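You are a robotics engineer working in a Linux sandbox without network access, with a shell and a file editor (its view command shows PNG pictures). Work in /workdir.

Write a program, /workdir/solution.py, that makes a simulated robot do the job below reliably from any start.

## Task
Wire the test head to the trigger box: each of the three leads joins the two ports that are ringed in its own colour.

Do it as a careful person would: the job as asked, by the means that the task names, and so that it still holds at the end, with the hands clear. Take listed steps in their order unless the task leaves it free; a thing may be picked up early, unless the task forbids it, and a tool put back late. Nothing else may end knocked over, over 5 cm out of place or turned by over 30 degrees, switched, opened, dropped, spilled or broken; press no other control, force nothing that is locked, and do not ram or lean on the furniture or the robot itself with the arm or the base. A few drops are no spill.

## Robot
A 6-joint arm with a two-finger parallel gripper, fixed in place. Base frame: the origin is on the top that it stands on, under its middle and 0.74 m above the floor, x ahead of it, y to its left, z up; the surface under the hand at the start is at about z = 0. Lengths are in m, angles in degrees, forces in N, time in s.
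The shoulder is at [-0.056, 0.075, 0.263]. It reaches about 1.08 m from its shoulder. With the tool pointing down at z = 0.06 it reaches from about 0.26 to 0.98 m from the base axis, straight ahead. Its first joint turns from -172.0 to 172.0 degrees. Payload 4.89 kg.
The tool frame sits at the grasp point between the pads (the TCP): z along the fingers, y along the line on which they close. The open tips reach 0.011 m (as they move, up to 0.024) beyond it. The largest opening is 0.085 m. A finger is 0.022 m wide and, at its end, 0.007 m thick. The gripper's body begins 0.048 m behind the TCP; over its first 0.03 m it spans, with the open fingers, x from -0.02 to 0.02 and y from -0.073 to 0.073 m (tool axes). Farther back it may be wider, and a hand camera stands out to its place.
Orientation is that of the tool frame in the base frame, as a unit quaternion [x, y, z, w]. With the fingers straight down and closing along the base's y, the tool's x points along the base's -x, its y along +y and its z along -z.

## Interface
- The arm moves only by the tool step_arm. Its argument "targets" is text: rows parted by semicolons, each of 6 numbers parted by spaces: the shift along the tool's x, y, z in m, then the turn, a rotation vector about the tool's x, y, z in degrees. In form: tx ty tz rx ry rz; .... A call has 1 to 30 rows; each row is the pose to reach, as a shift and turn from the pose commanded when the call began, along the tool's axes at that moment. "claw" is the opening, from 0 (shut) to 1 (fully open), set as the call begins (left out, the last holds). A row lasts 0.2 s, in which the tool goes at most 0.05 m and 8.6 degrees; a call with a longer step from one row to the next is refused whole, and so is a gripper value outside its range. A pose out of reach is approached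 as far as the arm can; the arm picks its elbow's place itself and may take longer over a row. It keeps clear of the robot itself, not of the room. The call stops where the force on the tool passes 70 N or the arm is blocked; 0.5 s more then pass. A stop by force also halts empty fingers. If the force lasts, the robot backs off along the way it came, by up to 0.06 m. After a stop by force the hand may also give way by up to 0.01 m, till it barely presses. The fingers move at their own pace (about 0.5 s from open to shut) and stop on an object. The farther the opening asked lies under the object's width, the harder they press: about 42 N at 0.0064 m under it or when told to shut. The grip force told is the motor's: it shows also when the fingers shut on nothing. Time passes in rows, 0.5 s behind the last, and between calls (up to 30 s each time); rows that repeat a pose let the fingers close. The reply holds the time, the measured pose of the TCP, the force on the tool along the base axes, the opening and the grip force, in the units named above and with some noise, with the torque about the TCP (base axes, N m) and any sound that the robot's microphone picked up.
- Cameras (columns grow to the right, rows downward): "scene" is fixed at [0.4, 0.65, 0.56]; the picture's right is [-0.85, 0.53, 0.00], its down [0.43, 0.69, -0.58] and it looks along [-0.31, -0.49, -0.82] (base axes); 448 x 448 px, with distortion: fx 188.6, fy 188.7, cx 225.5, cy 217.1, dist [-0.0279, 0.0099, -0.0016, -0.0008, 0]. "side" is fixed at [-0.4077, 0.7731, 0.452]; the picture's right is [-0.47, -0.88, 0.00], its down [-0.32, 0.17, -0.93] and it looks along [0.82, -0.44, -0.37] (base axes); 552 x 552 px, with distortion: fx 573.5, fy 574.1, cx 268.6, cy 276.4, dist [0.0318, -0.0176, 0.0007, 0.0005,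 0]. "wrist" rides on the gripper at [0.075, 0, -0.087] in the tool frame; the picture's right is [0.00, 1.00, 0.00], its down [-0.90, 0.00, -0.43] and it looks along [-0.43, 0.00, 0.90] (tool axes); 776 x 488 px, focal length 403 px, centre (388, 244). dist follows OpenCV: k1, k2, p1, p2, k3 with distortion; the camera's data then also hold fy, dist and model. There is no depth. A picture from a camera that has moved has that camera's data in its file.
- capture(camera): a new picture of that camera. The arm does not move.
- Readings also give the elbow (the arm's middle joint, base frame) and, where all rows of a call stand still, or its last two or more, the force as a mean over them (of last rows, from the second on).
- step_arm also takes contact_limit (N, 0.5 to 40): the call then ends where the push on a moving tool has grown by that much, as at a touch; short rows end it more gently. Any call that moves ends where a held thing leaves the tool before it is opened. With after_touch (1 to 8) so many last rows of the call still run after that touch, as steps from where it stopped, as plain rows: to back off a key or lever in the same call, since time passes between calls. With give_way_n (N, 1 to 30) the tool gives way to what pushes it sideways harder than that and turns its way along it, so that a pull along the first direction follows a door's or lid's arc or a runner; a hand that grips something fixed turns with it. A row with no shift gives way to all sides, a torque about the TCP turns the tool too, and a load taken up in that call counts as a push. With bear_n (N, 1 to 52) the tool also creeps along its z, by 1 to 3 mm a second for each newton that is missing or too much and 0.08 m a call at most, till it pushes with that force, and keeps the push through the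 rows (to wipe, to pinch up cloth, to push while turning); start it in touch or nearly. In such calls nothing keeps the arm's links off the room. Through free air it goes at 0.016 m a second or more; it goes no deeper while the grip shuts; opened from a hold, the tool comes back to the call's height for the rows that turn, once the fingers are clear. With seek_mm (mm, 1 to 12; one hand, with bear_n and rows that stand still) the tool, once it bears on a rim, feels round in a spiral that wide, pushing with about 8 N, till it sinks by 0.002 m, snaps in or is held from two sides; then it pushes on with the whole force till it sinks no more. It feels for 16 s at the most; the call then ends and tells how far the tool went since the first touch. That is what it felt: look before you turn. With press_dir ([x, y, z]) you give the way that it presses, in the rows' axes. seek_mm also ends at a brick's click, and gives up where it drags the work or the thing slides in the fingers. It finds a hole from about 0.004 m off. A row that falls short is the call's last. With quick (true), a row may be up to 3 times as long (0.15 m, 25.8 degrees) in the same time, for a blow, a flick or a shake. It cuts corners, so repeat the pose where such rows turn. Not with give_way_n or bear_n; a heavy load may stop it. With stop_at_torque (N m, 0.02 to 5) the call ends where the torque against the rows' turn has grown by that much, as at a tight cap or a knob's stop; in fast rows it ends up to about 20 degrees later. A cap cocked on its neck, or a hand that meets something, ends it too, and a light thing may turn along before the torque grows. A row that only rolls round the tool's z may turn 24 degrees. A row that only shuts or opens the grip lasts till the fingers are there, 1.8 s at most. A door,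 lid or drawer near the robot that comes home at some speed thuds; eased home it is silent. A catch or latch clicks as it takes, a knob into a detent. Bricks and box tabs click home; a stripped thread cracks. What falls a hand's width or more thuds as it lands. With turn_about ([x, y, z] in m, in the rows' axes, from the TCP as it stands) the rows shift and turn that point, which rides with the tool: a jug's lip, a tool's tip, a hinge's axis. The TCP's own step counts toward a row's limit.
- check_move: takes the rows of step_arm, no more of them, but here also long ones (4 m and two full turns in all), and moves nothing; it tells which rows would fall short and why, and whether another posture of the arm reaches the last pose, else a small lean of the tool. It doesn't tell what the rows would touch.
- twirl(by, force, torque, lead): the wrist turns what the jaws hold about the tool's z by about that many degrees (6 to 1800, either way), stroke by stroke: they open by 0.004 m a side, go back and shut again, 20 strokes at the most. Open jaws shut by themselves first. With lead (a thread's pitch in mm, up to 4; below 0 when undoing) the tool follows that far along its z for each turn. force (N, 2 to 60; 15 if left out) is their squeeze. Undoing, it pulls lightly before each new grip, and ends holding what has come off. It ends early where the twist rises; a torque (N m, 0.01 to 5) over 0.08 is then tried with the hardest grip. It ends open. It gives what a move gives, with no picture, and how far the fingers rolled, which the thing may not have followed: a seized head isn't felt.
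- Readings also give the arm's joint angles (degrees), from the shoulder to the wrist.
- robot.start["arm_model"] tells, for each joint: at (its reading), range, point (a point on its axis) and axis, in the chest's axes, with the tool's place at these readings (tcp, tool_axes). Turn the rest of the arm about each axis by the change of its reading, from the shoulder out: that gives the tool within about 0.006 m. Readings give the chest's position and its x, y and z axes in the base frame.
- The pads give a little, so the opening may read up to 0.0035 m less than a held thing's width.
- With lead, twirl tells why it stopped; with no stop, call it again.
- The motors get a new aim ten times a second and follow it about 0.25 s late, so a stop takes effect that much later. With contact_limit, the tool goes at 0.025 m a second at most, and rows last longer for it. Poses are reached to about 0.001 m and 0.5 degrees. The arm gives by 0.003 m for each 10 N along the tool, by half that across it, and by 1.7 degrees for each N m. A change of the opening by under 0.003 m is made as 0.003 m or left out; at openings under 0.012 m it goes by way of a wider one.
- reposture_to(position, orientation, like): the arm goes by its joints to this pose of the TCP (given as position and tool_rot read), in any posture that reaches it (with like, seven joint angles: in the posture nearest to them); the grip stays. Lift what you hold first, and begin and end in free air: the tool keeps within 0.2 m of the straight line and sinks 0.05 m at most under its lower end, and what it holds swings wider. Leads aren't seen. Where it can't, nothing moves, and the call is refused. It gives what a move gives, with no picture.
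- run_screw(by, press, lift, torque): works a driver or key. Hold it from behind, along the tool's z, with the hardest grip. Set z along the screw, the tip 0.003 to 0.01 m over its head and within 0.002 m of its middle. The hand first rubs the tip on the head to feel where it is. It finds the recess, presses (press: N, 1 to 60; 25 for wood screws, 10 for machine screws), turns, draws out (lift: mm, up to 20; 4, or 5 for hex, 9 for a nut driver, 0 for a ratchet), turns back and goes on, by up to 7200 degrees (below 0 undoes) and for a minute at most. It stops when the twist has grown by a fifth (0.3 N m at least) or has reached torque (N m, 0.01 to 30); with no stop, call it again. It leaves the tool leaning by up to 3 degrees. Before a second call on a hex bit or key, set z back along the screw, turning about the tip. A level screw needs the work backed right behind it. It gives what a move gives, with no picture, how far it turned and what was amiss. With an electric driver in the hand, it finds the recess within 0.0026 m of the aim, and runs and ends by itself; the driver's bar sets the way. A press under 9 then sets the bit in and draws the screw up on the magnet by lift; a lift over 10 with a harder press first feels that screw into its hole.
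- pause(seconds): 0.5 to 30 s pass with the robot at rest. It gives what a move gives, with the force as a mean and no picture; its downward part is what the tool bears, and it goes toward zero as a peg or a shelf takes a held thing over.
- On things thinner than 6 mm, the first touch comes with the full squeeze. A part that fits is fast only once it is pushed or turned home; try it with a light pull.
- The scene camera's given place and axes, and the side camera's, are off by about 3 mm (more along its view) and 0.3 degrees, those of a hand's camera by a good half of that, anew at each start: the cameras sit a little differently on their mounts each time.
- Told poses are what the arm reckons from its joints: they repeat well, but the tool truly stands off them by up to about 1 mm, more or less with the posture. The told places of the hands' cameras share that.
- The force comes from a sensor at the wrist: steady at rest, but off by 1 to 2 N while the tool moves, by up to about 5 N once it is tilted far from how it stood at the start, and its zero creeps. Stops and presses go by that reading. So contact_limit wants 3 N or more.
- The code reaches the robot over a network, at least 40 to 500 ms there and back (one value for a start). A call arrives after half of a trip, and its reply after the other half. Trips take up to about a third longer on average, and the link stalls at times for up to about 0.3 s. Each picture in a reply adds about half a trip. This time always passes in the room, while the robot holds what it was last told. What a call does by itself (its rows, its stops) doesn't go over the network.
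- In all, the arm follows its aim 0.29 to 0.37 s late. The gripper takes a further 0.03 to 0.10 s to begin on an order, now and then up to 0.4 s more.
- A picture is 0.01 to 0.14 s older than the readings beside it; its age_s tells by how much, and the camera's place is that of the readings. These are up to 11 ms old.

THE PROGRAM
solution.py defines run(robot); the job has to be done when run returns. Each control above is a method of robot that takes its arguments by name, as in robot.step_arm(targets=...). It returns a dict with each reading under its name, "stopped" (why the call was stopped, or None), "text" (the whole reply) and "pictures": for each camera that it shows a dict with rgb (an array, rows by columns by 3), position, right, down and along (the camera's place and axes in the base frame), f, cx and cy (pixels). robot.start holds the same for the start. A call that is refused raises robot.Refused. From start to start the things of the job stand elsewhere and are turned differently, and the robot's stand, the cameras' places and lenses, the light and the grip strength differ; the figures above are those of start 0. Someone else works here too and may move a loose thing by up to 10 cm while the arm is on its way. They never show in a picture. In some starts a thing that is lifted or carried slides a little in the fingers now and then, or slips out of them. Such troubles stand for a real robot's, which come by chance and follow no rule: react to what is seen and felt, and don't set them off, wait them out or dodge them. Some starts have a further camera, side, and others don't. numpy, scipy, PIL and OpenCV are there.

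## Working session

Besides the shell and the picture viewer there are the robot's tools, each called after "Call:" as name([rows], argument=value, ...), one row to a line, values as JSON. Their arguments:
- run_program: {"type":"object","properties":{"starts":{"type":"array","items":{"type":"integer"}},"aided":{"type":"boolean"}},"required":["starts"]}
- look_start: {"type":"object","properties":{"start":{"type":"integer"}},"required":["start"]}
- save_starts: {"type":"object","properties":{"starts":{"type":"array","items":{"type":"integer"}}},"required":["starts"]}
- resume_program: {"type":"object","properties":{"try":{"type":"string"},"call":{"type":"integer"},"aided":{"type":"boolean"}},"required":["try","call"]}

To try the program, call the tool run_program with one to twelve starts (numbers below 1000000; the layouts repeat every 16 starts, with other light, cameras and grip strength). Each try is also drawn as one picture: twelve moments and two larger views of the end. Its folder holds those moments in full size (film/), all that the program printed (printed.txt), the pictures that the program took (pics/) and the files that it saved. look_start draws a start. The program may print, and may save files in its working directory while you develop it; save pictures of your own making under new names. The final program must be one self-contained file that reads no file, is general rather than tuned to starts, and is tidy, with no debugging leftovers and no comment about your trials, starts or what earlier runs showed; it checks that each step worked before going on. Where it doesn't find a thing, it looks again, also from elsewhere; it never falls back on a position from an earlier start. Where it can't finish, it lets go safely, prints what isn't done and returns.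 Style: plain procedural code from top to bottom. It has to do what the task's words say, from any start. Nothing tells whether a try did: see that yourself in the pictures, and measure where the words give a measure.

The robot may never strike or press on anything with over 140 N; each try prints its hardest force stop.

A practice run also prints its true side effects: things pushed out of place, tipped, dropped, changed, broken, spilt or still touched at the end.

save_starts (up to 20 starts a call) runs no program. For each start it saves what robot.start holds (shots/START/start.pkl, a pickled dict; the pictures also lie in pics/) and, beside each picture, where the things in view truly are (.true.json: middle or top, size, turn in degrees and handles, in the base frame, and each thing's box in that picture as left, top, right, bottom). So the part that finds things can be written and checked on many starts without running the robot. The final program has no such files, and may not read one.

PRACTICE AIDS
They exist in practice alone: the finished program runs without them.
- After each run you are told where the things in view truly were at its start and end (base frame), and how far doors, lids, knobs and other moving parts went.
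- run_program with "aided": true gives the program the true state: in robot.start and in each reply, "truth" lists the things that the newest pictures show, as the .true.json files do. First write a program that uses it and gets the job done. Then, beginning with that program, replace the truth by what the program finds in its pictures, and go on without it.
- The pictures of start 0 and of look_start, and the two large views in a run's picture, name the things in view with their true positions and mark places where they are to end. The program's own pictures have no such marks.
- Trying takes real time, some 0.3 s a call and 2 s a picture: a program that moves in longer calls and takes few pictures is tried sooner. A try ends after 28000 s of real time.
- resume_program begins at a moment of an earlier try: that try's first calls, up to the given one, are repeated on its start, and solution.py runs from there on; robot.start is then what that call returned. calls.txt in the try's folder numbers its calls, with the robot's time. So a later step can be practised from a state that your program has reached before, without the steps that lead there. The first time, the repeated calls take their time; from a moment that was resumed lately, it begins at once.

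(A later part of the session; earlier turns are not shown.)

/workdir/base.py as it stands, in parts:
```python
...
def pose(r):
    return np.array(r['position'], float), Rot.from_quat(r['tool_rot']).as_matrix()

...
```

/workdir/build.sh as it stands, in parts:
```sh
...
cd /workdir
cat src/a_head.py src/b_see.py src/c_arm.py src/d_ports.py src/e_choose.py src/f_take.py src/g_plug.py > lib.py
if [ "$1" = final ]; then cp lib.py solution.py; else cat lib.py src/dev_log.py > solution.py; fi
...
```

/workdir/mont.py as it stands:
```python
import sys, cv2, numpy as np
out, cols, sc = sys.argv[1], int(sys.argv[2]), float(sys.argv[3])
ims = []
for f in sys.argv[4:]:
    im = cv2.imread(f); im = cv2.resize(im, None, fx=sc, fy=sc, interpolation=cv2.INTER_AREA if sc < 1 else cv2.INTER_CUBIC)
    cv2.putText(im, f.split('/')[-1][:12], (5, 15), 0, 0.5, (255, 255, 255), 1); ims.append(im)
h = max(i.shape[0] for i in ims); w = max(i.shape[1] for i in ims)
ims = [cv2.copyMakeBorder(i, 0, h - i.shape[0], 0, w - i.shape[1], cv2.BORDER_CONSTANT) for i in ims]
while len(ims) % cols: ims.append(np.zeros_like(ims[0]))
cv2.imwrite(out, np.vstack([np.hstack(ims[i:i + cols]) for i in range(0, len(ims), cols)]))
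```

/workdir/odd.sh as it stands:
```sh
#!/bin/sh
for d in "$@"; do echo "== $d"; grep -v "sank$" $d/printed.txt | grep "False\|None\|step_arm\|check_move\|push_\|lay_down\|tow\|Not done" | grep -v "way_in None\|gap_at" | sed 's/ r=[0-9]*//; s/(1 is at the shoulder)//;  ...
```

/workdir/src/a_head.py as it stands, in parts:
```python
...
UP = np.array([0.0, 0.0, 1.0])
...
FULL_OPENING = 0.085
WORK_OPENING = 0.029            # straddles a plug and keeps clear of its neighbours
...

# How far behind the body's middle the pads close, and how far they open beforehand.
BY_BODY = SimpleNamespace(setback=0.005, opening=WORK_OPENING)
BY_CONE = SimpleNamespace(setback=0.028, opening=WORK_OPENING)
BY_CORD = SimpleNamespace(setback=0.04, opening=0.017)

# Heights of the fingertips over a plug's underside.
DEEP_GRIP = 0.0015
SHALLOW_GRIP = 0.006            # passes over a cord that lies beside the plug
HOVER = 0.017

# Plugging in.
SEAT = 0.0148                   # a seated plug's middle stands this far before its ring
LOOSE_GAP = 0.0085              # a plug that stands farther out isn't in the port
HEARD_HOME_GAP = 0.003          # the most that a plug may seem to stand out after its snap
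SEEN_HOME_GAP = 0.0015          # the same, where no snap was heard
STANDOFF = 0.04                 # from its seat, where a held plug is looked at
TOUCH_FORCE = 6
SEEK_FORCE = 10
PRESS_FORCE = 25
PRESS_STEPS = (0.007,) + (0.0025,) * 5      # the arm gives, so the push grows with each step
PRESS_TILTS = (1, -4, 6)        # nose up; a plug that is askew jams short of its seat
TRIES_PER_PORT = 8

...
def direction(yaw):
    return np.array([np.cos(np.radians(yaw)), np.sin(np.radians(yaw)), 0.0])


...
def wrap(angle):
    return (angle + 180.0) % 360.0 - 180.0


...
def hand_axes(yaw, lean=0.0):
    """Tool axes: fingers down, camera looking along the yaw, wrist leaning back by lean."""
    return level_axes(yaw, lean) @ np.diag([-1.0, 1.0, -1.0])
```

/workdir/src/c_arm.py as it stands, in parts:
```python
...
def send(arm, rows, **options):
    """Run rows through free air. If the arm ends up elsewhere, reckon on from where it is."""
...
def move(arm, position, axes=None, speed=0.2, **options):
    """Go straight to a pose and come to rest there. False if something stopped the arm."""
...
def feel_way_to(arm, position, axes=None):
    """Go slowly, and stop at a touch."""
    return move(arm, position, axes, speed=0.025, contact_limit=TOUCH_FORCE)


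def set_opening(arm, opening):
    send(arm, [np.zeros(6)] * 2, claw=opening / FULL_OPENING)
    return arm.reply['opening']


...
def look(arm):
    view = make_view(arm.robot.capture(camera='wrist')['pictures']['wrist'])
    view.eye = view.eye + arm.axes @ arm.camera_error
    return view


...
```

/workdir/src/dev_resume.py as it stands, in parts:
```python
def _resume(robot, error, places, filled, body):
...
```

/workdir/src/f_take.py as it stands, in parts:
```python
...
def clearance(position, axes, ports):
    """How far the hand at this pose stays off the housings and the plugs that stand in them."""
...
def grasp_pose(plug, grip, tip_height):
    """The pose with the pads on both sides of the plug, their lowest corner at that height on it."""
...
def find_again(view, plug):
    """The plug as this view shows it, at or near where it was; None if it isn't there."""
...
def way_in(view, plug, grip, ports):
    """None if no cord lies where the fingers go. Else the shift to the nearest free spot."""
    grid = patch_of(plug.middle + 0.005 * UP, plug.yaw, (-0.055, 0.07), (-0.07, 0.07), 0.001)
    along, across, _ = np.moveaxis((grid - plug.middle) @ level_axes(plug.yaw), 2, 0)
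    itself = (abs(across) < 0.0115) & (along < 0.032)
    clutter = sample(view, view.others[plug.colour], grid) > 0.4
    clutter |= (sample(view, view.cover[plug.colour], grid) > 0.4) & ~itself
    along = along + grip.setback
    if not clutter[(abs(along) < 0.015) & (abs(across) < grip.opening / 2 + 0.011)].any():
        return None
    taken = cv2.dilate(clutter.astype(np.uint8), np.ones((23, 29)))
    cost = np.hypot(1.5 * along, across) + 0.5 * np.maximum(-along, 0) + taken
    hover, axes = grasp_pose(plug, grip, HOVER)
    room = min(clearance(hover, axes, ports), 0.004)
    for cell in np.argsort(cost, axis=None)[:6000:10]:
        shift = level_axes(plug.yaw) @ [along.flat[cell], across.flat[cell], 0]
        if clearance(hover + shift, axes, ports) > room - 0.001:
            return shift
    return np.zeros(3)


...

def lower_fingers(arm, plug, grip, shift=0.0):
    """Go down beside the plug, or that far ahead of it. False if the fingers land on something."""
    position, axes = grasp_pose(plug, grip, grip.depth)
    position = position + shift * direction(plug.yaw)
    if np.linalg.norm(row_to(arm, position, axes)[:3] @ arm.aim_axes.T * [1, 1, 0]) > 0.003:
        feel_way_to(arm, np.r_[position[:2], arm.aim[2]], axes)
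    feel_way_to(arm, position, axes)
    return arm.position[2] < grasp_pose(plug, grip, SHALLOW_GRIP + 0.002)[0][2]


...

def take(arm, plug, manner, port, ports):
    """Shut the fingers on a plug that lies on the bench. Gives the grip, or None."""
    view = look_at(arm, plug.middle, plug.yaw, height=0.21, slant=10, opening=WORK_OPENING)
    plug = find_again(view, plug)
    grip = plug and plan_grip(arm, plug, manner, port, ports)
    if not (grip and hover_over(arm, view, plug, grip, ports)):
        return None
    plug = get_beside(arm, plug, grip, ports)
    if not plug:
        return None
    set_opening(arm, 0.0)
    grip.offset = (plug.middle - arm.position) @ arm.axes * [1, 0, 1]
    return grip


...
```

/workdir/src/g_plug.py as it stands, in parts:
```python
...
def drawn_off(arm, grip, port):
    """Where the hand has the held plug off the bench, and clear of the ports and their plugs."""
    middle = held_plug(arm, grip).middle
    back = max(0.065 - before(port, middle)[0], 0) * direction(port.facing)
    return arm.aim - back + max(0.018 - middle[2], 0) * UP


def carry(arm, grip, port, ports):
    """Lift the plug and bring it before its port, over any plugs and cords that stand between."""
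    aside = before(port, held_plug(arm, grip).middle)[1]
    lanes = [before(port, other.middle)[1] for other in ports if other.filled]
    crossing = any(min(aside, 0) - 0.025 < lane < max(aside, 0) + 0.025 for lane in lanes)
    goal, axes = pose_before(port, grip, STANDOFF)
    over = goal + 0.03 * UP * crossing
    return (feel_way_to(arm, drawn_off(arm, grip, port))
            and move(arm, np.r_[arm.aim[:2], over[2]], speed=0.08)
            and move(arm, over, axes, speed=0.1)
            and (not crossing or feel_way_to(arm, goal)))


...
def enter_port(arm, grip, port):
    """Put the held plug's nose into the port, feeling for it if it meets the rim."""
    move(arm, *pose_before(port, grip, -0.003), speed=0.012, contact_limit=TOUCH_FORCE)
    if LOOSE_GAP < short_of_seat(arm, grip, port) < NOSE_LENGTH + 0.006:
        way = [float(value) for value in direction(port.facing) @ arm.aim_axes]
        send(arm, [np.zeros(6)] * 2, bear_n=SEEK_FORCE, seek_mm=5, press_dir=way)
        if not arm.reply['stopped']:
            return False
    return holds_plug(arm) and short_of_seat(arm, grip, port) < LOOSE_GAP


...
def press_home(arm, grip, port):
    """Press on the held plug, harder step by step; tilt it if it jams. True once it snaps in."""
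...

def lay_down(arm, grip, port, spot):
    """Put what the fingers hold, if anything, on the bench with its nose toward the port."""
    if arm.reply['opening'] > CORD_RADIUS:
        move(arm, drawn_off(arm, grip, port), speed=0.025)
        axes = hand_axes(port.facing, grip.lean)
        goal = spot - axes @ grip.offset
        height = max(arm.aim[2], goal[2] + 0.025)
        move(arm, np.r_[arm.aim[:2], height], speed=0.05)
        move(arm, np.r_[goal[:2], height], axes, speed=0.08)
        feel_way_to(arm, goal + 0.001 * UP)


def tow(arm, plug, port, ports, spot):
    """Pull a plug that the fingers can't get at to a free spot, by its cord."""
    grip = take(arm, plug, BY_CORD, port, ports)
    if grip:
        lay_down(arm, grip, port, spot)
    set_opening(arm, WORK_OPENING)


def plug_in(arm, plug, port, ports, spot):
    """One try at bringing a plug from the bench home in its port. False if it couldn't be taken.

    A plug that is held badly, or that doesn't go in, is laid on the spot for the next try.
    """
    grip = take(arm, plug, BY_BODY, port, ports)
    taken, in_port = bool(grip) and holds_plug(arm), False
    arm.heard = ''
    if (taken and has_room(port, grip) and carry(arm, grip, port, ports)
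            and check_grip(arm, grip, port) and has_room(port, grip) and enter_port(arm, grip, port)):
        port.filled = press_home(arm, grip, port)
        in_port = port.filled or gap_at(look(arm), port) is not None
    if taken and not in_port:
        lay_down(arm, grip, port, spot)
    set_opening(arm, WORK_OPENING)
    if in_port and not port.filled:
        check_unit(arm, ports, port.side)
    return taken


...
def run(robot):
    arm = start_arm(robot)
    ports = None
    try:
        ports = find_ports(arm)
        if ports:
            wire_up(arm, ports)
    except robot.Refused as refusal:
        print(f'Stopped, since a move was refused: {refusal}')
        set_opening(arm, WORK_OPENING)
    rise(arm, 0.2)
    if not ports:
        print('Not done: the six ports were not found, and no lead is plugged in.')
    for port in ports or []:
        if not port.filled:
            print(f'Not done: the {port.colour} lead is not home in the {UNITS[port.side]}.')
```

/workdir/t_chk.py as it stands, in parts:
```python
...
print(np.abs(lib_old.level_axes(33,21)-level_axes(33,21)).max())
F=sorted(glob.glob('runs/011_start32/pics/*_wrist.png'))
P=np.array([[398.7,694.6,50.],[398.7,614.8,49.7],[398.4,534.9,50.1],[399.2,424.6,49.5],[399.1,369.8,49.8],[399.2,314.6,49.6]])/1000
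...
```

View /workdir/v/a.png

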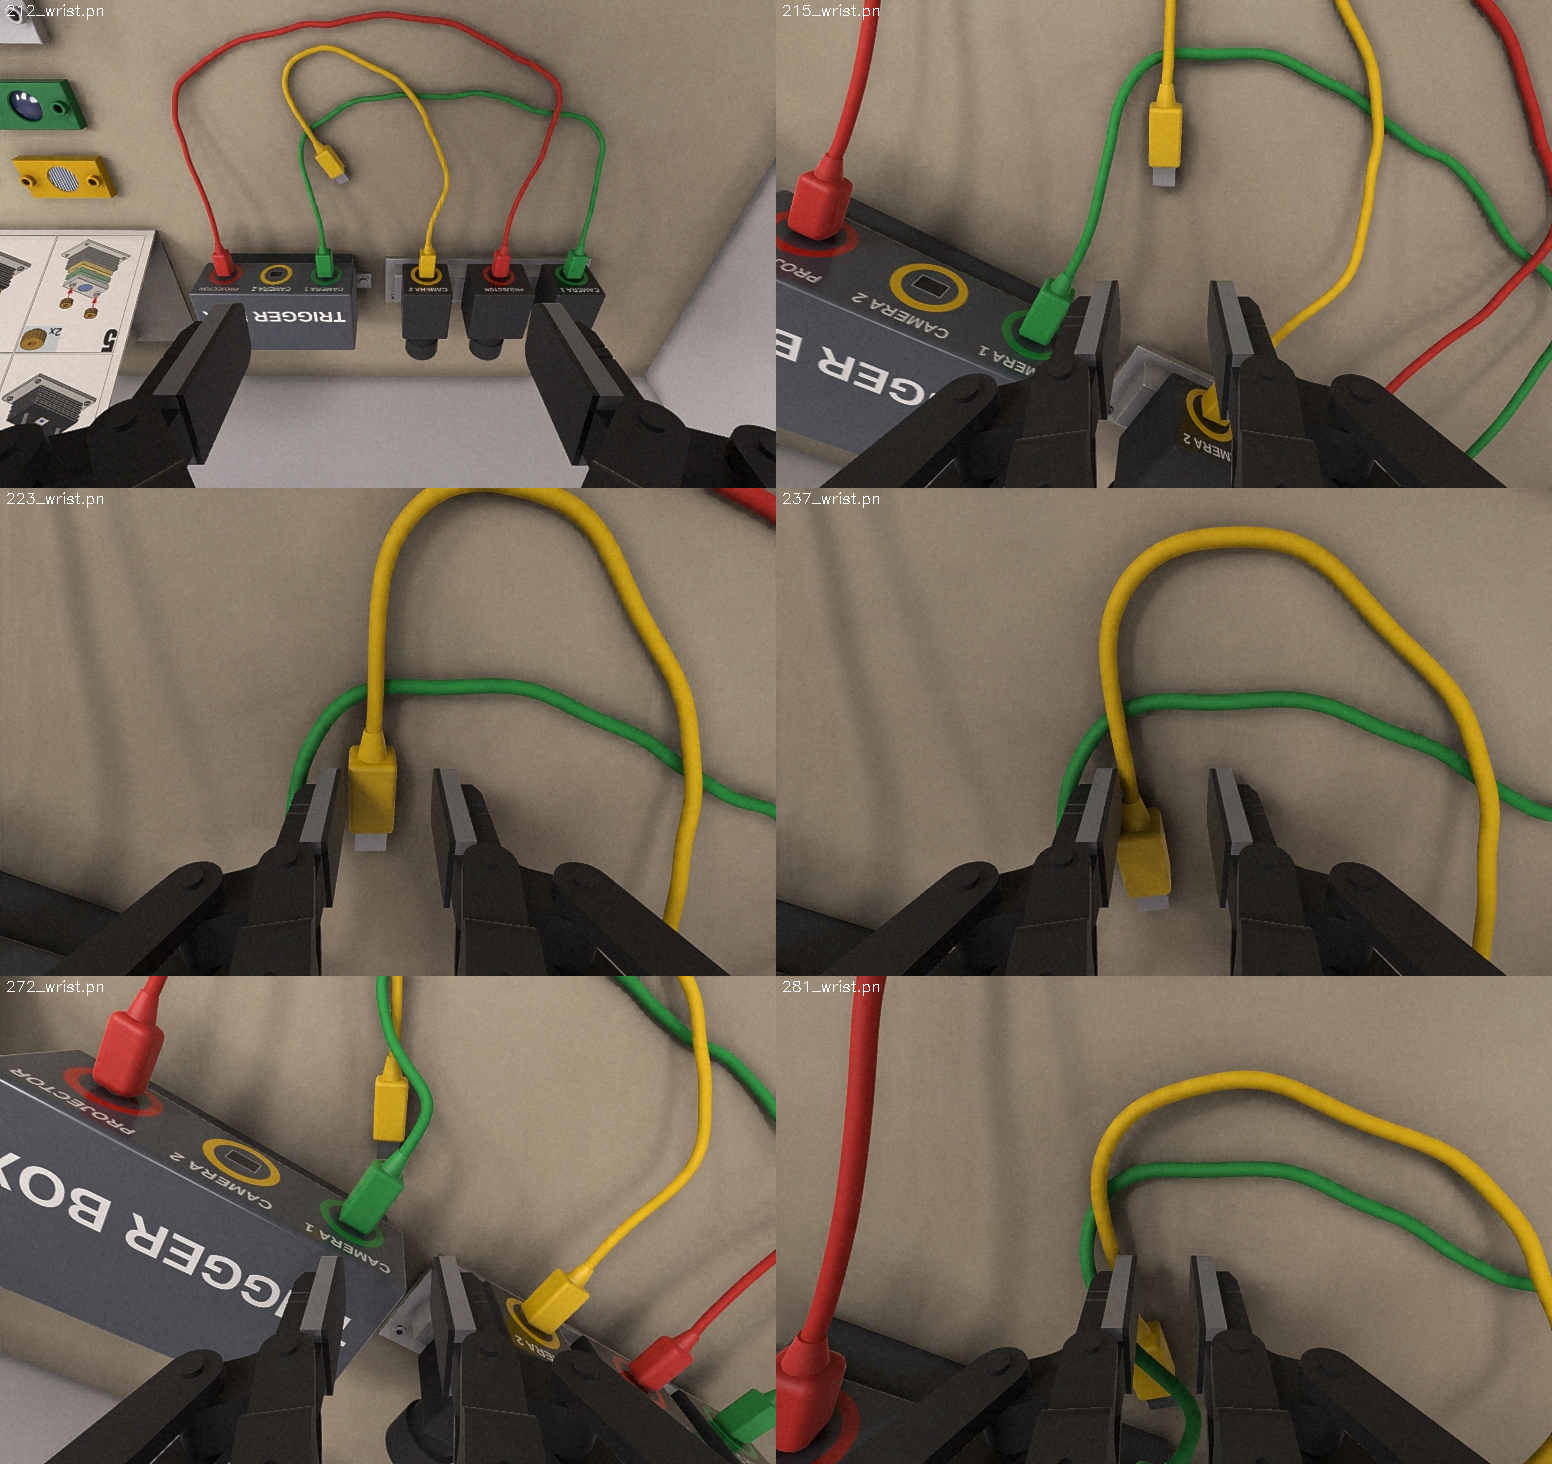

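```bash
cd /workdir && cp -r src src_bak_021 && python - <<'EOF'
import re
def sub(path, old, new):
    s = open(path).read()
    assert s.count(old) == 1, (path, old, s.count(old))
    open(path, 'w').write(s.replace(old, new))

sub('src/a_head.py', '''# How far behind the body's middle the pads close, and how far they open beforehand.
BY_BODY = SimpleNamespace(setback=0.005, opening=WORK_OPENING)
BY_CONE = SimpleNamespace(setback=0.028, opening=WORK_OPENING)
BY_CORD = SimpleNamespace(setback=0.04, opening=0.017)

# Heights of the fingertips over a plug's underside.
DEEP_GRIP = 0.0015
SHALLOW_GRIP = 0.006            # passes over a cord that lies beside the plug
HOVER = 0.017
''', '''# Heights of the fingertips over a plug's underside.
DEEP_GRIP = 0.0015
SHALLOW_GRIP = 0.006            # passes over a cord that lies beside the plug
SWEEP = 0.017                   # catches a cord that lies on the plug
HOVER = 0.023                   # passes over a plug whose tail is propped up

# Ways to take a plug: how far behind the body's middle the pads close, how far they open
# beforehand, and at what height they come over it.
BY_BODY = SimpleNamespace(setback=0.005, opening=WORK_OPENING, approach=HOVER)
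BY_BODY_SWEPT = SimpleNamespace(setback=0.005, opening=WORK_OPENING, approach=SWEEP)
BY_CONE = SimpleNamespace(setback=0.028, opening=WORK_OPENING, approach=HOVER)
BY_CORD = SimpleNamespace(setback=0.04, opening=0.02, approach=HOVER)
''')
sub('src/a_head.py', '''TOUCH_FORCE = 6
''', '''TOUCH_FORCE = 6
PULL_FORCE = 12                 # a lead that pulls harder is caught on something
''')
sub('src/a_head.py', 'TRIES_PER_PORT = 8', 'TRIES_PER_PORT = 11')

sub('src/c_arm.py', '''def set_opening(arm, opening):
    send(arm, [np.zeros(6)] * 2, claw=opening / FULL_OPENING)
    return arm.reply['opening']
''', '''def ease_to(arm, position, axes=None):
    """Go slowly with a lead in the hand, and stop if it is caught."""
    return move(arm, position, axes, speed=0.025, contact_limit=PULL_FORCE)


def set_opening(arm, opening):
    send(arm, [np.zeros(6)] * 2, claw=opening / FULL_OPENING)


def let_go(arm):
    """Open the fingers. With nothing pulling at it, the hand then stands at its commanded pose."""
    set_opening(arm, WORK_OPENING)
    arm.aim, arm.aim_axes = arm.position, arm.axes
''')

sub('src/f_take.py', '''    hover, axes = grasp_pose(plug, grip, HOVER)
    room = min(''', '''    hover, axes = grasp_pose(plug, grip, grip.approach)
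    room = min(''')
sub('src/f_take.py', '''    hover, axes = grasp_pose(plug, grip, HOVER)
    shift = way_in''', '''    hover, axes = grasp_pose(plug, grip, grip.approach)
    shift = way_in''')
s = open('src/f_take.py').read()
a, b = s.index('def lower_fingers'), s.index('def take(')
s = s[:a] + '''def lift_fingers(arm, plug, grip):
    move(arm, np.r_[arm.aim[:2], grasp_pose(plug, grip, HOVER)[0][2]], speed=0.05)


def lower_fingers(arm, plug, grip, shift=0.0):
    """Go down beside the plug, or that far ahead of it. If the fingers land on something, they
    are lifted again, and this gives False.
    """
    position, axes = grasp_pose(plug, grip, grip.depth)
    position = position + shift * direction(plug.yaw)
    if np.linalg.norm((position - arm.aim)[:2]) > 0.003:
        feel_way_to(arm, np.r_[position[:2], arm.aim[2]], axes)
    feel_way_to(arm, position, axes)
    if arm.position[2] < grasp_pose(plug, grip, SHALLOW_GRIP + 0.002)[0][2]:
        return True
    lift_fingers(arm, plug, grip)
    return False


def push_neighbour_off(arm, plug, grip, ports):
    """Go down ahead of the plug or behind it and slide along it, to part it from its neighbour."""
    grip.depth = SHALLOW_GRIP
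    position, axes = grasp_pose(plug, grip, grip.depth)
    for shift in (0.025, 0.046, -0.02, -0.04):
        if (clearance(position + shift * direction(plug.yaw), axes, ports) > 0.002
                and lower_fingers(arm, plug, grip, shift)):
            return feel_way_to(arm, position)
    return False


def get_beside(arm, plug, grip, ports):
    """From just over the plug, get the pads on both sides of it. Gives the plug as last seen."""
    for landings in range(3):
        seen = find_again(look(arm), plug) or plug
        if np.linalg.norm(seen.middle - plug.middle) > 0.015 or abs(wrap(seen.yaw - plug.yaw)) > 20:
            break
        plug = seen
        if lower_fingers(arm, plug, grip):
            return plug
        if landings == 1 and not push_neighbour_off(arm, plug, grip, ports):
            break
    return None


''' + s[b:]
open('src/f_take.py', 'w').write(s)

sub('src/g_plug.py', '''    return (feel_way_to(arm, drawn_off(arm, grip, port))
            and move(arm, np.r_[arm.aim[:2], over[2]], speed=0.08)
            and move(arm, over, axes, speed=0.1)
            and (not crossing or feel_way_to(arm, goal)))
''', '''    return (ease_to(arm, drawn_off(arm, grip, port))
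            and ease_to(arm, np.r_[arm.aim[:2], over[2]])
            and ease_to(arm, over, axes)
            and (not crossing or ease_to(arm, goal)))
''')
sub('src/g_plug.py', '''        if not arm.reply['stopped']:
            return False
''', '')
sub('src/g_plug.py', '''        move(arm, drawn_off(arm, grip, port), speed=0.025)
        axes = hand_axes(port.facing, grip.lean)
        goal = spot - axes @ grip.offset
        height = max(arm.aim[2], goal[2] + 0.025)
        move(arm, np.r_[arm.aim[:2], height], speed=0.05)
        move(arm, np.r_[goal[:2], height], axes, speed=0.08)
        feel_way_to(arm, goal + 0.001 * UP)
''', '''        axes = hand_axes(port.facing, grip.lean)
        goal = spot - axes @ grip.offset
        height = max(arm.aim[2], goal[2] + 0.025)
        if ease_to(arm, drawn_off(arm, grip, port)) and ease_to(arm, np.r_[arm.aim[:2], height]):
            ease_to(arm, np.r_[goal[:2], height], axes)
        feel_way_to(arm, np.r_[arm.aim[:2], goal[2] + 0.001])
''')
sub('src/g_plug.py', '''        lay_down(arm, grip, port, spot)
    set_opening(arm, WORK_OPENING)


def plug_in(arm, plug, port, ports, spot):''', '''        lay_down(arm, grip, port, spot)
    let_go(arm)


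def plug_in(arm, plug, port, ports, spot):''')
sub('src/g_plug.py', '''    grip = take(arm, plug, BY_BODY, port, ports)
''', '''    grip = take(arm, plug, BY_BODY_SWEPT if port.misses else BY_BODY, port, ports)
''')
sub('src/g_plug.py', '''    set_opening(arm, WORK_OPENING)
    if in_port and not port.filled:''', '''    let_go(arm)
    if in_port and not port.filled:''')
sub('src/g_plug.py', '''        port.filled = press_home(arm, grip, port)
        set_opening(arm, WORK_OPENING)
''', '''        port.filled = press_home(arm, grip, port)
        let_go(arm)
''')
sub('src/g_plug.py', '''{refusal}')
        set_opening(arm, WORK_OPENING)
''', '''{refusal}')
        let_go(arm)
''')
EOF
cat res.sh exp_head.py src/dev_resume.py; grep -n "set_opening" src/[a-g]_*.py
```

```text
#!/bin/sh
cd /workdir; ./build.sh; cat src/dev_resume.py >> solution.py; cat >> solution.py
def tr(arm, port, tag):
    v = look(arm)
    t = min([t for t in _S.truth if t['name'] == port.colour + ' plug'], key=lambda t: np.linalg.norm(t['centre'] - port.middle))
    rot = Rotation.from_matrix(arm.axes @ hand_axes(port.facing).T).as_rotvec(degrees=True) @ level_axes(port.facing)
    print(tag, 'plug', (t['centre'] - seat_of(port)) @ level_axes(port.facing) * 1000, 'yaw', round(wrap(t['yaw'] + 90 - port.facing), 1), 'tilt', t['tilt'],
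          'tcp', (arm.position - seat_of(port)) @ level_axes(port.facing) * 1000, 'rot', rot, 'F', arm.reply['wrist_force'], 'M', arm.reply['moment'], arm.reply.get('heard', ''))
    return t
def tc(arm, port, grip, tag):
    rot = Rotation.from_matrix(arm.axes @ hand_axes(port.facing, grip.lean).T).as_rotvec(degrees=True) @ level_axes(port.facing)
    print(tag, 't', arm.reply['t'], 'plug by tcp', (held_plug(arm, grip).middle - seat_of(port)) @ level_axes(port.facing) * 1000, 'rot', rot, 'F', arm.reply['wrist_force'], arm.reply.get('heard', ''))


def _resume(robot, error, places, filled, body):
    global _run
    def inner(spy):
        spy.start = dict(robot.start, pictures=robot.capture(camera='wrist')['pictures'])
        if 'position' not in spy.start: spy.start.update(robot.pause(seconds=0.5), pictures=spy.start['pictures'])
        arm = start_arm(spy)
        arm.camera_error = np.array(error) / 1000
        P = np.array(places).reshape(6, 3) / 1000
        facing = round(row_facing(P, -45) / 90) * 90
        ports = [SimpleNamespace(colour=c, middle=p, facing=facing, side=i // 3, filled=bool(f), tries=0, misses=0)
                 for i, (c, p, f) in enumerate(zip('green red yellow green yellow red'.split(), P, filled))]
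        body(arm, ports)
    _run = inner
    _logged_run(robot)

_logged_run = run
src/c_arm.py:77:def set_opening(arm, opening):
src/c_arm.py:83:    set_opening(arm, WORK_OPENING)
src/f_take.py:124:        set_opening(arm, grip.opening)
src/f_take.py:182:    set_opening(arm, 0.0)
src/g_plug.py:134:        set_opening(arm, 0.0)
```

```bash
cd /workdir && cat <<'EOF' | ./res.sh
def run(robot):
    _resume(robot, [0.3, 0.1, -1.9], [446.9,744.8,50.7, 447.4,664.4,50.2, 447.3,584.6,50.4, 447.7,474.5,50.2, 447.2,419.7,50.2, 447.6,364.7,50.1], [1,1,1,1,0,1], wire_up)
EOF
python -c "import solution"
```

```text
(no output)
```

Call:
resume_program(try="021_start42", call=179, aided=true)

```text
start 42: the program ran to its end; ended at 325 s after 35 calls; force stops 0; side effects: none; picture: runs/022_start42/film.png
truly, at the start (base frame, m): red lead middle [0.196, 0.594, 0.003]; red plug middle [0.369, 0.776, 0.008], turned -99.0 degrees; red plug middle [0.308, 0.37, 0.008], turned -99.0 degrees; green lead middle [0.265, 0.55, 0.003]; green plug middle [0.373, 0.713, 0.008], turned -88.0 degrees; green plug middle [0.394, 0.398, 0.008], turned -87.0 degrees; yellow lead middle [0.235, 0.561, 0.007]; yellow plug middle [0.339, 0.663, 0.008], turned -95.0 degrees; yellow plug middle [0.313, 0.442, 0.008], turned -95.0 degrees; grating plate middle [0.353, 0.205, 0.009], turned -90.0 degrees; lens plate middle [0.278, 0.205, 0.009], turned -90.0 degrees; cracked filter middle [0.203, 0.205, 0.009], turned -90.0 degrees; projector leaflet middle [0.517, 0.065, 0.133], turned -90.0 degrees; rod thumb nut middle [0.353, 0.095, 0.008], turned 90.0 degrees; rod thumb nut middle [0.353, 0.035, 0.008], turned 90.0 degrees
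truly, at the end (base frame, m): red lead middle [0.275, 0.522, 0.016]; red plug middle [0.432, 0.665, 0.049], turned -90.0 degrees; red plug middle [0.432, 0.365, 0.049], turned -90.0 degrees; green lead middle [0.312, 0.606, 0.02]; green plug middle [0.434, 0.745, 0.05], turned -90.0 degrees; green plug middle [0.433, 0.475, 0.05], turned -89.0 degrees; yellow lead middle [0.336, 0.503, 0.033]; yellow plug middle [0.433, 0.586, 0.05], turned -91.0 degrees; yellow plug middle [0.434, 0.42, 0.05], turned -90.0 degrees; grating plate middle [0.353, 0.205, 0.009], turned -90.0 degrees; lens plate middle [0.278, 0.205, 0.009], turned -90.0 degrees; cracked filter middle [0.203, 0.205, 0.009], turned -90.0 degrees; projector leaflet middle [0.517, 0.065, 0.133], turned -90.0 degrees; rod thumb nut middle [0.353, 0.095, 0.008], turned 90.0 degrees; rod thumb nut middle [0.353, 0.035, 0.008], turned 90.0 degrees
#3 t=268 r=499 survey y[332.2 482.7]31,0.96
#3 t=268 r=499 choose <yellow [332.2 482.7   7.5] 31 | err [-2.2 -1.1 -1.5] yaw 1.1 tilt 83> [yellow1]
#6 t=271 r=505 find_again <yellow [332.6 483.4   7.5] 30 | err [-1.5 -0.7 -1.5] yaw -0.2 tilt 83>
#7 t=271 r=506 way_in [0. 0. 0.]
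#13 t=278 r=523 find_again <yellow [334.2 482.1   7.5] 30 | err [-0.6 -0.4 -1.5] yaw -0.1 tilt 84>
#15 t=282 r=535 take grip(lean 0 offset [-4.7  0.  23.6] depth 0.006)
#19 t=293 r=571 carry True
#20 t=293 r=574 in hand [ 1.  -0.3  0.5] pitch -5.2 match 0.93 pic 4 open (0.016, 23.1) expected  | err [-0.6 -0.4 -1.6] yaw -0.1 tilt 85
#20 t=293 r=574 check_grip True
#21 t=297 r=587     step_arm position: [0.4184, 0.4201, 0.0734] | wrist_force: [1.9, 0.3, -1.0] | opening: 0.016 | stopped in row 15: touch
#22 t=310 r=614     step_arm position: [0.4222, 0.4215, 0.0734] | wrist_force: [-0.9, 0.2, -0.1] | opening: 0.016 | went: [0.0028, 0.0013, -0.0004] | stopped in row 2: sank
#22 t=310 r=614 enter_port True off [-5.4  0.7 -0.4] rot [-2.5  2.  -0.9] F [-0.9, 0.2, -0.1]
#26 t=316 r=624 press_home True off [ 0.9  0.4 -1.7] rot [-0.2 -0.5 -0. ] F [-3.7, 1.2, 0.3] -6.3/-1 -4.1/17 0.1/11s 0.0/4
#27 t=317 r=626 survey 
#31 t=321 r=631 gap_at green0 -0.1
#31 t=321 r=631 gap_at red0 0.6
#31 t=321 r=631 gap_at yellow0 1.0
#34 t=324 r=636 gap_at green1 1.0
#34 t=324 r=637 gap_at yellow1 -0.7
#34 t=324 r=637 gap_at red1 1.3
#34 t=324 r=637 survey 
#34 t=324 r=637 end
```

Call:
resume_program(try="021_start42", call=232, aided=true)

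```text
start 42: the program ran to its end; ended at 1189 s after 518 calls; force stops 1, the hardest at 70 N; side effects: none; picture: runs/023_start42/film.png
truly, at the start (base frame, m): red lead middle [0.196, 0.594, 0.003]; red plug middle [0.369, 0.776, 0.008], turned -99.0 degrees; red plug middle [0.308, 0.37, 0.008], turned -99.0 degrees; green lead middle [0.265, 0.55, 0.003]; green plug middle [0.373, 0.713, 0.008], turned -88.0 degrees; green plug middle [0.394, 0.398, 0.008], turned -87.0 degrees; yellow lead middle [0.235, 0.561, 0.007]; yellow plug middle [0.339, 0.663, 0.008], turned -95.0 degrees; yellow plug middle [0.313, 0.442, 0.008], turned -95.0 degrees; grating plate middle [0.353, 0.205, 0.009], turned -90.0 degrees; lens plate middle [0.278, 0.205, 0.009], turned -90.0 degrees; cracked filter middle [0.203, 0.205, 0.009], turned -90.0 degrees; projector leaflet middle [0.517, 0.065, 0.133], turned -90.0 degrees; rod thumb nut middle [0.353, 0.095, 0.008], turned 90.0 degrees; rod thumb nut middle [0.353, 0.035, 0.008], turned 90.0 degrees
truly, at the end (base frame, m): red lead middle [0.275, 0.522, 0.016]; red plug middle [0.432, 0.665, 0.049], turned -91.0 degrees; red plug middle [0.432, 0.365, 0.049], turned -89.0 degrees; green lead middle [0.295, 0.597, 0.012]; green plug middle [0.434, 0.745, 0.05], turned -89.0 degrees; green plug middle [0.389, 0.471, 0.01], turned -95.0 degrees; yellow lead middle [0.28, 0.522, 0.021]; yellow plug middle [0.433, 0.586, 0.05], turned -91.0 degrees; yellow plug middle [0.29, 0.463, 0.011], turned -47.0 degrees
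9.1] depth 0.0015)
#474 t=1094 r=1809 carry True
#475 t=1094 r=1812 in hand [ 0.7 -0.4 -2.1] pitch 8.9 match 0.94 pic 98 open (0.0151, 22.7) expected  | err [ 0.3  0.2 -0.8] yaw 99.1 tilt 89
#475 t=1094 r=1812 check_grip True
#476 t=1098 r=1823     step_arm position: [0.4174, 0.4743, 0.0694] | wrist_force: [-0.9, -0.4, -1.0] | opening: 0.0151 | stops so far: 1, the hardest at 70 N | stopped in row 16: touch
#477 t=1115 r=1869     step_arm position: [0.4175, 0.4696, 0.0666] | wrist_force: [-11.9, 7.1, 4.0] | opening: 0.0151 | went: [0.0, -0.0049, -0.0033] | stops so far: 1, the hardest at 70 N
#477 t=1115 r=1869 enter_port False off [-10.7  -4.5  -3.4] rot [ 1.  -0.7  0.6] F [-11.9, 7.1, 4.0]
#479 t=1120 r=1883 lay_down None
#484 t=1127 r=1894 survey g[392.4 463.3]-3,0.95 y[295.8 458.2]45,0.96
#484 t=1127 r=1894 choose <green [392.4 463.3   7.5] -3 | err [-0.  -0.8 -2.5] yaw 4.8 tilt 89> [green1]
#487 t=1130 r=1900 find_again <green [391.4 463.8   7.5] -4 | err [-1.1 -0.4 -2.5] yaw 4.2 tilt 89>
#488 t=1130 r=1900 way_in None
#493 t=1135 r=1907 find_again <green [393.6 463.6   7.5] -3 | err [ 1.2 -0.3 -2.5] yaw 4.9 tilt 89>
#495 t=1139 r=1911 take grip(lean 0 offset [-4.8 -0.  19.2] depth 0.0015)
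#498 t=1145 r=1926 carry True
#499 t=1145 r=1928 in hand [ 1.8 -0.3 -2.1] pitch 9.7 match 0.94 pic 102 open (0.0151, 23.1) expected  | err [ 0.3 -1.  -1.4] yaw 60.8 tilt 89
#499 t=1145 r=1928 check_grip True
#500 t=1149 r=1940     step_arm position: [0.4181, 0.4746, 0.0704] | wrist_force: [-1.1, -0.3, -0.8] | opening: 0.0151 | stops so far: 1, the hardest at 70 N | stopped in row 16: touch
#501 t=1166 r=1988     step_arm position: [0.4195, 0.4747, 0.0736] | wrist_force: [-9.2, 3.2, -0.2] | opening: 0.0148 | went: [0.0011, 0.0002, 0.0028] | stops so far: 1, the hardest at 70 N
#501 t=1166 r=1988 enter_port False off [-10.1   0.3   3.1] rot [ 0.4 -0.9  0.2] F [-9.2, 3.2, -0.2]
#503 t=1172 r=2002     step_arm position: [0.3821, 0.4732, 0.0302] | wrist_force: [-0.3, 0.1, 0.4] | opening: 0.0148 | stops so far: 1, the hardest at 70 N | stopped in row 11: touch
#503 t=1172 r=2002 lay_down None
#508 t=1178 r=2008 survey g[388.8 471.2]-1,0.94 y[288.3 460.5]43,0.95
#511 t=1182 r=2012 gap_at green0 -0.1
#511 t=1182 r=2012 gap_at red0 0.5
#511 t=1182 r=2012 gap_at yellow0 1.0
#514 t=1185 r=2017 gap_at green1 None
#514 t=1185 r=2017 gap_at yellow1 None
#514 t=1185 r=2017 gap_at red1 1.3
#517 t=1188 r=2021 survey g[388.3 471.5]-1,0.94 y[287.6 460.7]43,0.95
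#517 t=1188 r=2021 end
```

```bash
cd /workdir && cut -c1-235 runs/023_start42/printed.txt | sed 's/ r=[0-9]*//; s/stops so far: 1, the hardest at 70 N//' | sed -n 1,95p
```

```text
#3 t=335 survey y[401.5 465.7]32,0.94
#3 t=335 choose <yellow [401.5 465.7   7.5] 32 | err [-0.6 -0.9 -1.5] yaw 3.0 tilt 82> [yellow1]
#6 t=338 find_again <yellow [400.6 466.    7.5] 29 | err [-1.2 -0.2 -1.5] yaw -0.4 tilt 82>
#7 t=338 way_in [ 4.2 -3.4  0. ]
#14 t=347 find_again <yellow [378.9 498.8   7.5] 38 | err [ 1.7  0.1 -1.5] yaw -1.1 tilt 84>
#14 t=347 take None
#19 t=353 survey y[376.1 488.1]50,0.97
#19 t=353 choose <yellow [376.1 488.1   7.5] 50 | err [-1.5 -0.7 -2.5] yaw 3.3 tilt 81> [yellow1]
#22 t=356 find_again <yellow [375.6 488.7   7.5] 47 | err [-1.4  0.2 -2.5] yaw -0.1 tilt 81>
#23 t=356 way_in [-0.  0.  0.]
#29 t=364 find_again <yellow [413.2 452.6   7.5] 25 | err [ 2.8 -0.4 -1.5] yaw -0.8 tilt 83>
#29 t=364 take None
#34 t=371 survey y[400.6 448.3]23,0.96
#34 t=371 choose <yellow [400.6 448.3   7.5] 23 | err [-0.1 -0.5 -1.5] yaw 3.3 tilt 83> [yellow1]
#37 t=374 find_again <yellow [399.5 448.9   7.5] 19 | err [-0.9  0.4 -1.5] yaw -0.6 tilt 83>
#38 t=374 way_in [-7.2 14.4  0. ]
#45 t=383 find_again <yellow [400.6 448.6   7.5] 21 | err [ 0.  -0.2 -1.5] yaw 0.5 tilt 83>
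#47 t=387 take grip(lean 0 offset [-39.6  -0.   18.8] depth 0.0015)
#50 t=392     step_arm position: [0.3276, 0.4196, 0.0515] | wrist_force: [-0.4, 0.4, -0.4] | opening: 0.0059 | heard: pop
#51 t=394 lay_down None
#52 t=396 tow None
#56 t=400 survey y[363.4 415.8]-5,0.92
#56 t=400 choose <yellow [363.4 415.8   7.5] -5 | err [-2.  -1.4 -0.5] yaw 0.1 tilt 88> [yellow1]
#59 t=403 find_again <yellow [364.4 416.2   7.5] -5 | err [-1.  -0.9 -0.5] yaw 0.5 tilt 88>
#60 t=403 way_in [ -0. -13.   0.]
#67 t=412 find_again <yellow [367.6 422.9   7.5] -4 | err [ 0.1 -0.2 -1.5] yaw 1.8 tilt 90>
#69 t=415     step_arm position: [0.3636, 0.424, 0.0392] | wrist_force: [-0.3, 0.4, 0.0] | opening: 0.0288 | stopped in row 4: touch
#71 t=416 find_again <yellow [371.9 420.    7.5] -6 | err [-0.6 -0.2 -0.5] yaw -0.3 tilt 90>
#74 t=421 take grip(lean 0 offset [-5.6  0.  24.8] depth 0.006)
#76 t=423     step_arm position: [0.3671, 0.4237, 0.0434] | wrist_force: [-0.3, -0.5, 0.4] | opening: 0.016 | heard: thud |  | stopped in row 1: the force on the tool passed its limit at 70 N (
#76 t=423 carry False
#80 t=429 lay_down None
#94 t=444 survey y[255.7 471.1]135,0.74
#94 t=444 choose <yellow [255.7 471.1   7.5] 135 | err [ 1.7 -0.1 -3.5] yaw -177.9 tilt 90> [yellow1]
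#97 t=448 find_again None
#97 t=448 take None
#110 t=464 survey y[255.7 471.3]135,0.74
#110 t=464 choose <yellow [255.7 471.3   7.5] 135 | err [ 1.5 -0.  -3.5] yaw -177.7 tilt 90> [yellow1]
#113 t=469 find_again None
#113 t=469 take None
#126 t=484 survey y[255.7 471.2]135,0.74
#126 t=484 choose <yellow [255.7 471.2   7.5] 135 | err [ 1.6 -0.1 -3.5] yaw -177.6 tilt 90> [yellow1]
#129 t=489 find_again None
#129 t=489 take None
#130 t=491 tow None
#142 t=504 survey y[255.8 471. ]135,0.74
#142 t=504 choose <yellow [255.8 471.    7.5] 135 | err [ 1.8 -0.1 -3.5] yaw -177.7 tilt 90> [yellow1]
#145 t=509 find_again None
#145 t=509 take None
#158 t=524 survey y[255.8 471.1]135,0.72
#158 t=524 choose <yellow [255.8 471.1   7.5] 135 | err [ 1.7 -0.  -3.5] yaw -177.7 tilt 90> [yellow1]
#161 t=529 find_again None
#161 t=529 take None
#174 t=544 survey y[255.7 471.2]135,0.75
#174 t=544 choose <yellow [255.7 471.2   7.5] 135 | err [ 1.6 -0.1 -3.5] yaw -177.7 tilt 90> [yellow1]
#177 t=549 find_again None
#177 t=549 take None
#178 t=551 tow None
#190 t=564 survey y[255.6 471.1]135,0.74
#190 t=564 choose <yellow [255.6 471.1   7.5] 135 | err [ 1.5 -0.2 -3.5] yaw -177.6 tilt 90> [yellow1]
#193 t=569 find_again None
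#193 t=569 take None
#206 t=584 survey y[255.6 471.1]135,0.74
#209 t=588 gap_at green0 -0.1
#209 t=588 gap_at red0 0.5
#209 t=588 gap_at yellow0 1.0
#212 t=591 gap_at green1 None
#212 t=591 gap_at yellow1 None
#212 t=591 gap_at red1 1.4
#224 t=603 survey g[411.7 410.5]340,0.95 y[255.7 471.6]135,0.74
#224 t=603 choose <green [411.7 410.5   7.5] 340 | err [ 0.6 -0.5 -3.5] yaw 15.4 tilt 86> [green1]
#227 t=606 find_again <green [410.8 411.    7.5] 341 | err [-0.5 -0.7 -3.5] yaw 15.6 tilt 86>
#228 t=606 way_in None
#233 t=612 find_again <green [415.6 409.4   7.5] 340 | err [ 4.3  0.8 -3.5] yaw 15.5 tilt 86>
#236 t=617 take grip(lean 20 offset [-3.9 -0.  23.9] depth 0.0015)
#239 t=626 carry True
#240 t=626 in hand [ 0.2 -0.6 -2.1] pitch -0.8 match 0.92 pic 61 open (0.0151, 23.1) expected  | err [ 1.1  3.9 -2. ] yaw 86.0 tilt 85
#240 t=626 check_grip True
#241 t=630     step_arm position: [0.4128, 0.4752, 0.072] | wrist_force: [-1.1, 0.1, 0.3] | opening: 0.0151 |  | stopped in row 16: touch
#241 t=630 enter_port True off [-8.2  0.7  0.5] rot [ 0.  -0.2  0. ] F [-1.1, 0.1, 0.3]
#253 t=646 press_home False off [-5.9 -0.6 -2.6] rot [ 0.1 -5.7  0. ] F [-1.2, -0.1, 0.2] -0.6/1 -0.3/20 0.3/26 0.0/1 1.6/1 1.9/21 2.8/27 2.4/4 -1.3/0 -0.5/18 -0.1/25 0.0/1
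#254 t=646 gap_at green1 None
#258 t=654 lay_down None
#263 t=660 survey g[364.6 471.5]-2,0.95 y[276.1 464.7]39,0.96
#263 t=660 choose <green [364.6 471.5   7.5] -2 | err [-0.9 -0.6 -2.5] yaw 2.4 tilt 90> [green1]
#266 t=664 find_again <green [364.1 471.7   7.5] -2 | err [-1.3 -0.4 -2.5] yaw 2.1 tilt 90>
#267 t=664 way_in None
#272 t=669 find_again <green [366.4 471.8   7.5] -1 | err [ 0.9 -0.2 -2.5] yaw 3.1 tilt 90>
#274 t=673 take grip(lean 0 offset [-4.7  0.  19. ] depth 0.0015)
#277 t=679 carry True
#278 t=679 in hand [ 0.  -0.3 -0.7] pitch 7.3 match 0.93 pic 66 open (0.0151, 22.9) expected  | err [ 0.5  0.4 -1.6] yaw 136.0 tilt 88
#278 t=679 check_grip True
#279 t=683     step_arm position: [0.4184, 0.4748, 0.0689] | wrist_force: [-0.7, 0.5, -0.1] | opening: 0.0151 |  | stopped in row 16: touch
#280 t=701     step_arm position: [0.4194, 0.4733, 0.0715] | wrist_force: [-6.5, 2.2, 0.4] | opening: 0.0151 | went: [0.0009, -0.0013, 0.0021] | 
#280 t=701 enter_port False off [-10.   -0.9   2. ] rot [ 0.9 -0.7  0.2] F [-6.5, 2.2, 0.4]
```

```bash
cd /workdir && ls runs/023_start42/pics/*wrist.png | sed 's/.*\///; s/_wrist.png//' | head -40 | tr '\n' ' '; echo; sed -n '232,236p;270,316p' runs/023_start42/calls.txt | tr '\n' ';'; grep -n "^#76" runs/023_start42/printed.txt | cut -c1-600; ls runs/023_start42/film
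```

```text
272 275 278 287 292 295 303 308 311 319 331 334 343 347 362 365 368 371 374 379 382 385 388 391 395 398 402 405 408 412 415 418 421 425 429 432 435 438 441 446 
232 333.2 s step_arm;233 333.3 s capture;234 333.6 s check_move;235 334.8 s step_arm;236 335.0 s capture;270 374.2 s capture;271 374.6 s check_move;272 374.8 s check_move;273 376.4 s step_arm;274 377.9 s step_arm;275 380.1 s step_arm;276 381.9 s step_arm;277 383.2 s step_arm;278 383.4 s capture;279 385.6 s step_arm;280 386.9 s step_arm;281 388.9 s step_arm;282 390.4 s step_arm;283 392.4 s step_arm;284 394.5 s step_arm;285 395.8 s step_arm;286 398.0 s step_arm;287 398.2 s check_move;288 400.3 s step_arm;289 400.5 s capture;290 401.1 s check_move;291 403.4 s step_arm;292 403.6 s capture;293 404.0 s check_move;294 404.1 s check_move;295 405.5 s step_arm;296 407.0 s step_arm;297 408.9 s step_arm;298 410.5 s step_arm;299 411.8 s step_arm;300 412.0 s capture;301 413.6 s step_arm;302 415.1 s step_arm;303 416.3 s step_arm;304 416.5 s capture;305 417.8 s step_arm;306 419.6 s step_arm;307 420.9 s step_arm;308 422.6 s step_arm;309 423.4 s step_arm;310 424.6 s step_arm;311 426.1 s step_arm;312 427.4 s step_arm;313 429.4 s step_arm;314 430.8 s step_arm;315 432.7 s step_arm;316 433.1 s check_move;30:#76 t=423 r=403     step_arm position: [0.3671, 0.4237, 0.0434] | wrist_force: [-0.3, -0.5, 0.4] | opening: 0.016 | heard: thud | stops so far: 1, the hardest at 70 N | stopped in row 1: the force on the tool passed its limit at 70 N (the readings are from after the stop)
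31:#76 t=423 r=403 carry False
00_264s.png
01_311s.png
02_346s.png
03_407s.png
04_455s.png
05_536s.png
06_594s.png
07_701s.png
08_806s.png
09_959s.png
10_1070s.png
11_1189s.png
```

```bash
cd /workdir && P=runs/023_start42/pics; python mont.py v/a.png 3 0.8 $P/287_wrist.png $P/295_wrist.png $P/303_wrist.png $P/311_wrist.png $P/319_wrist.png $P/331_wrist.png $P/334_wrist.png $P/347_wrist.png $P/362_wrist.png
```

```text
(no output)
```

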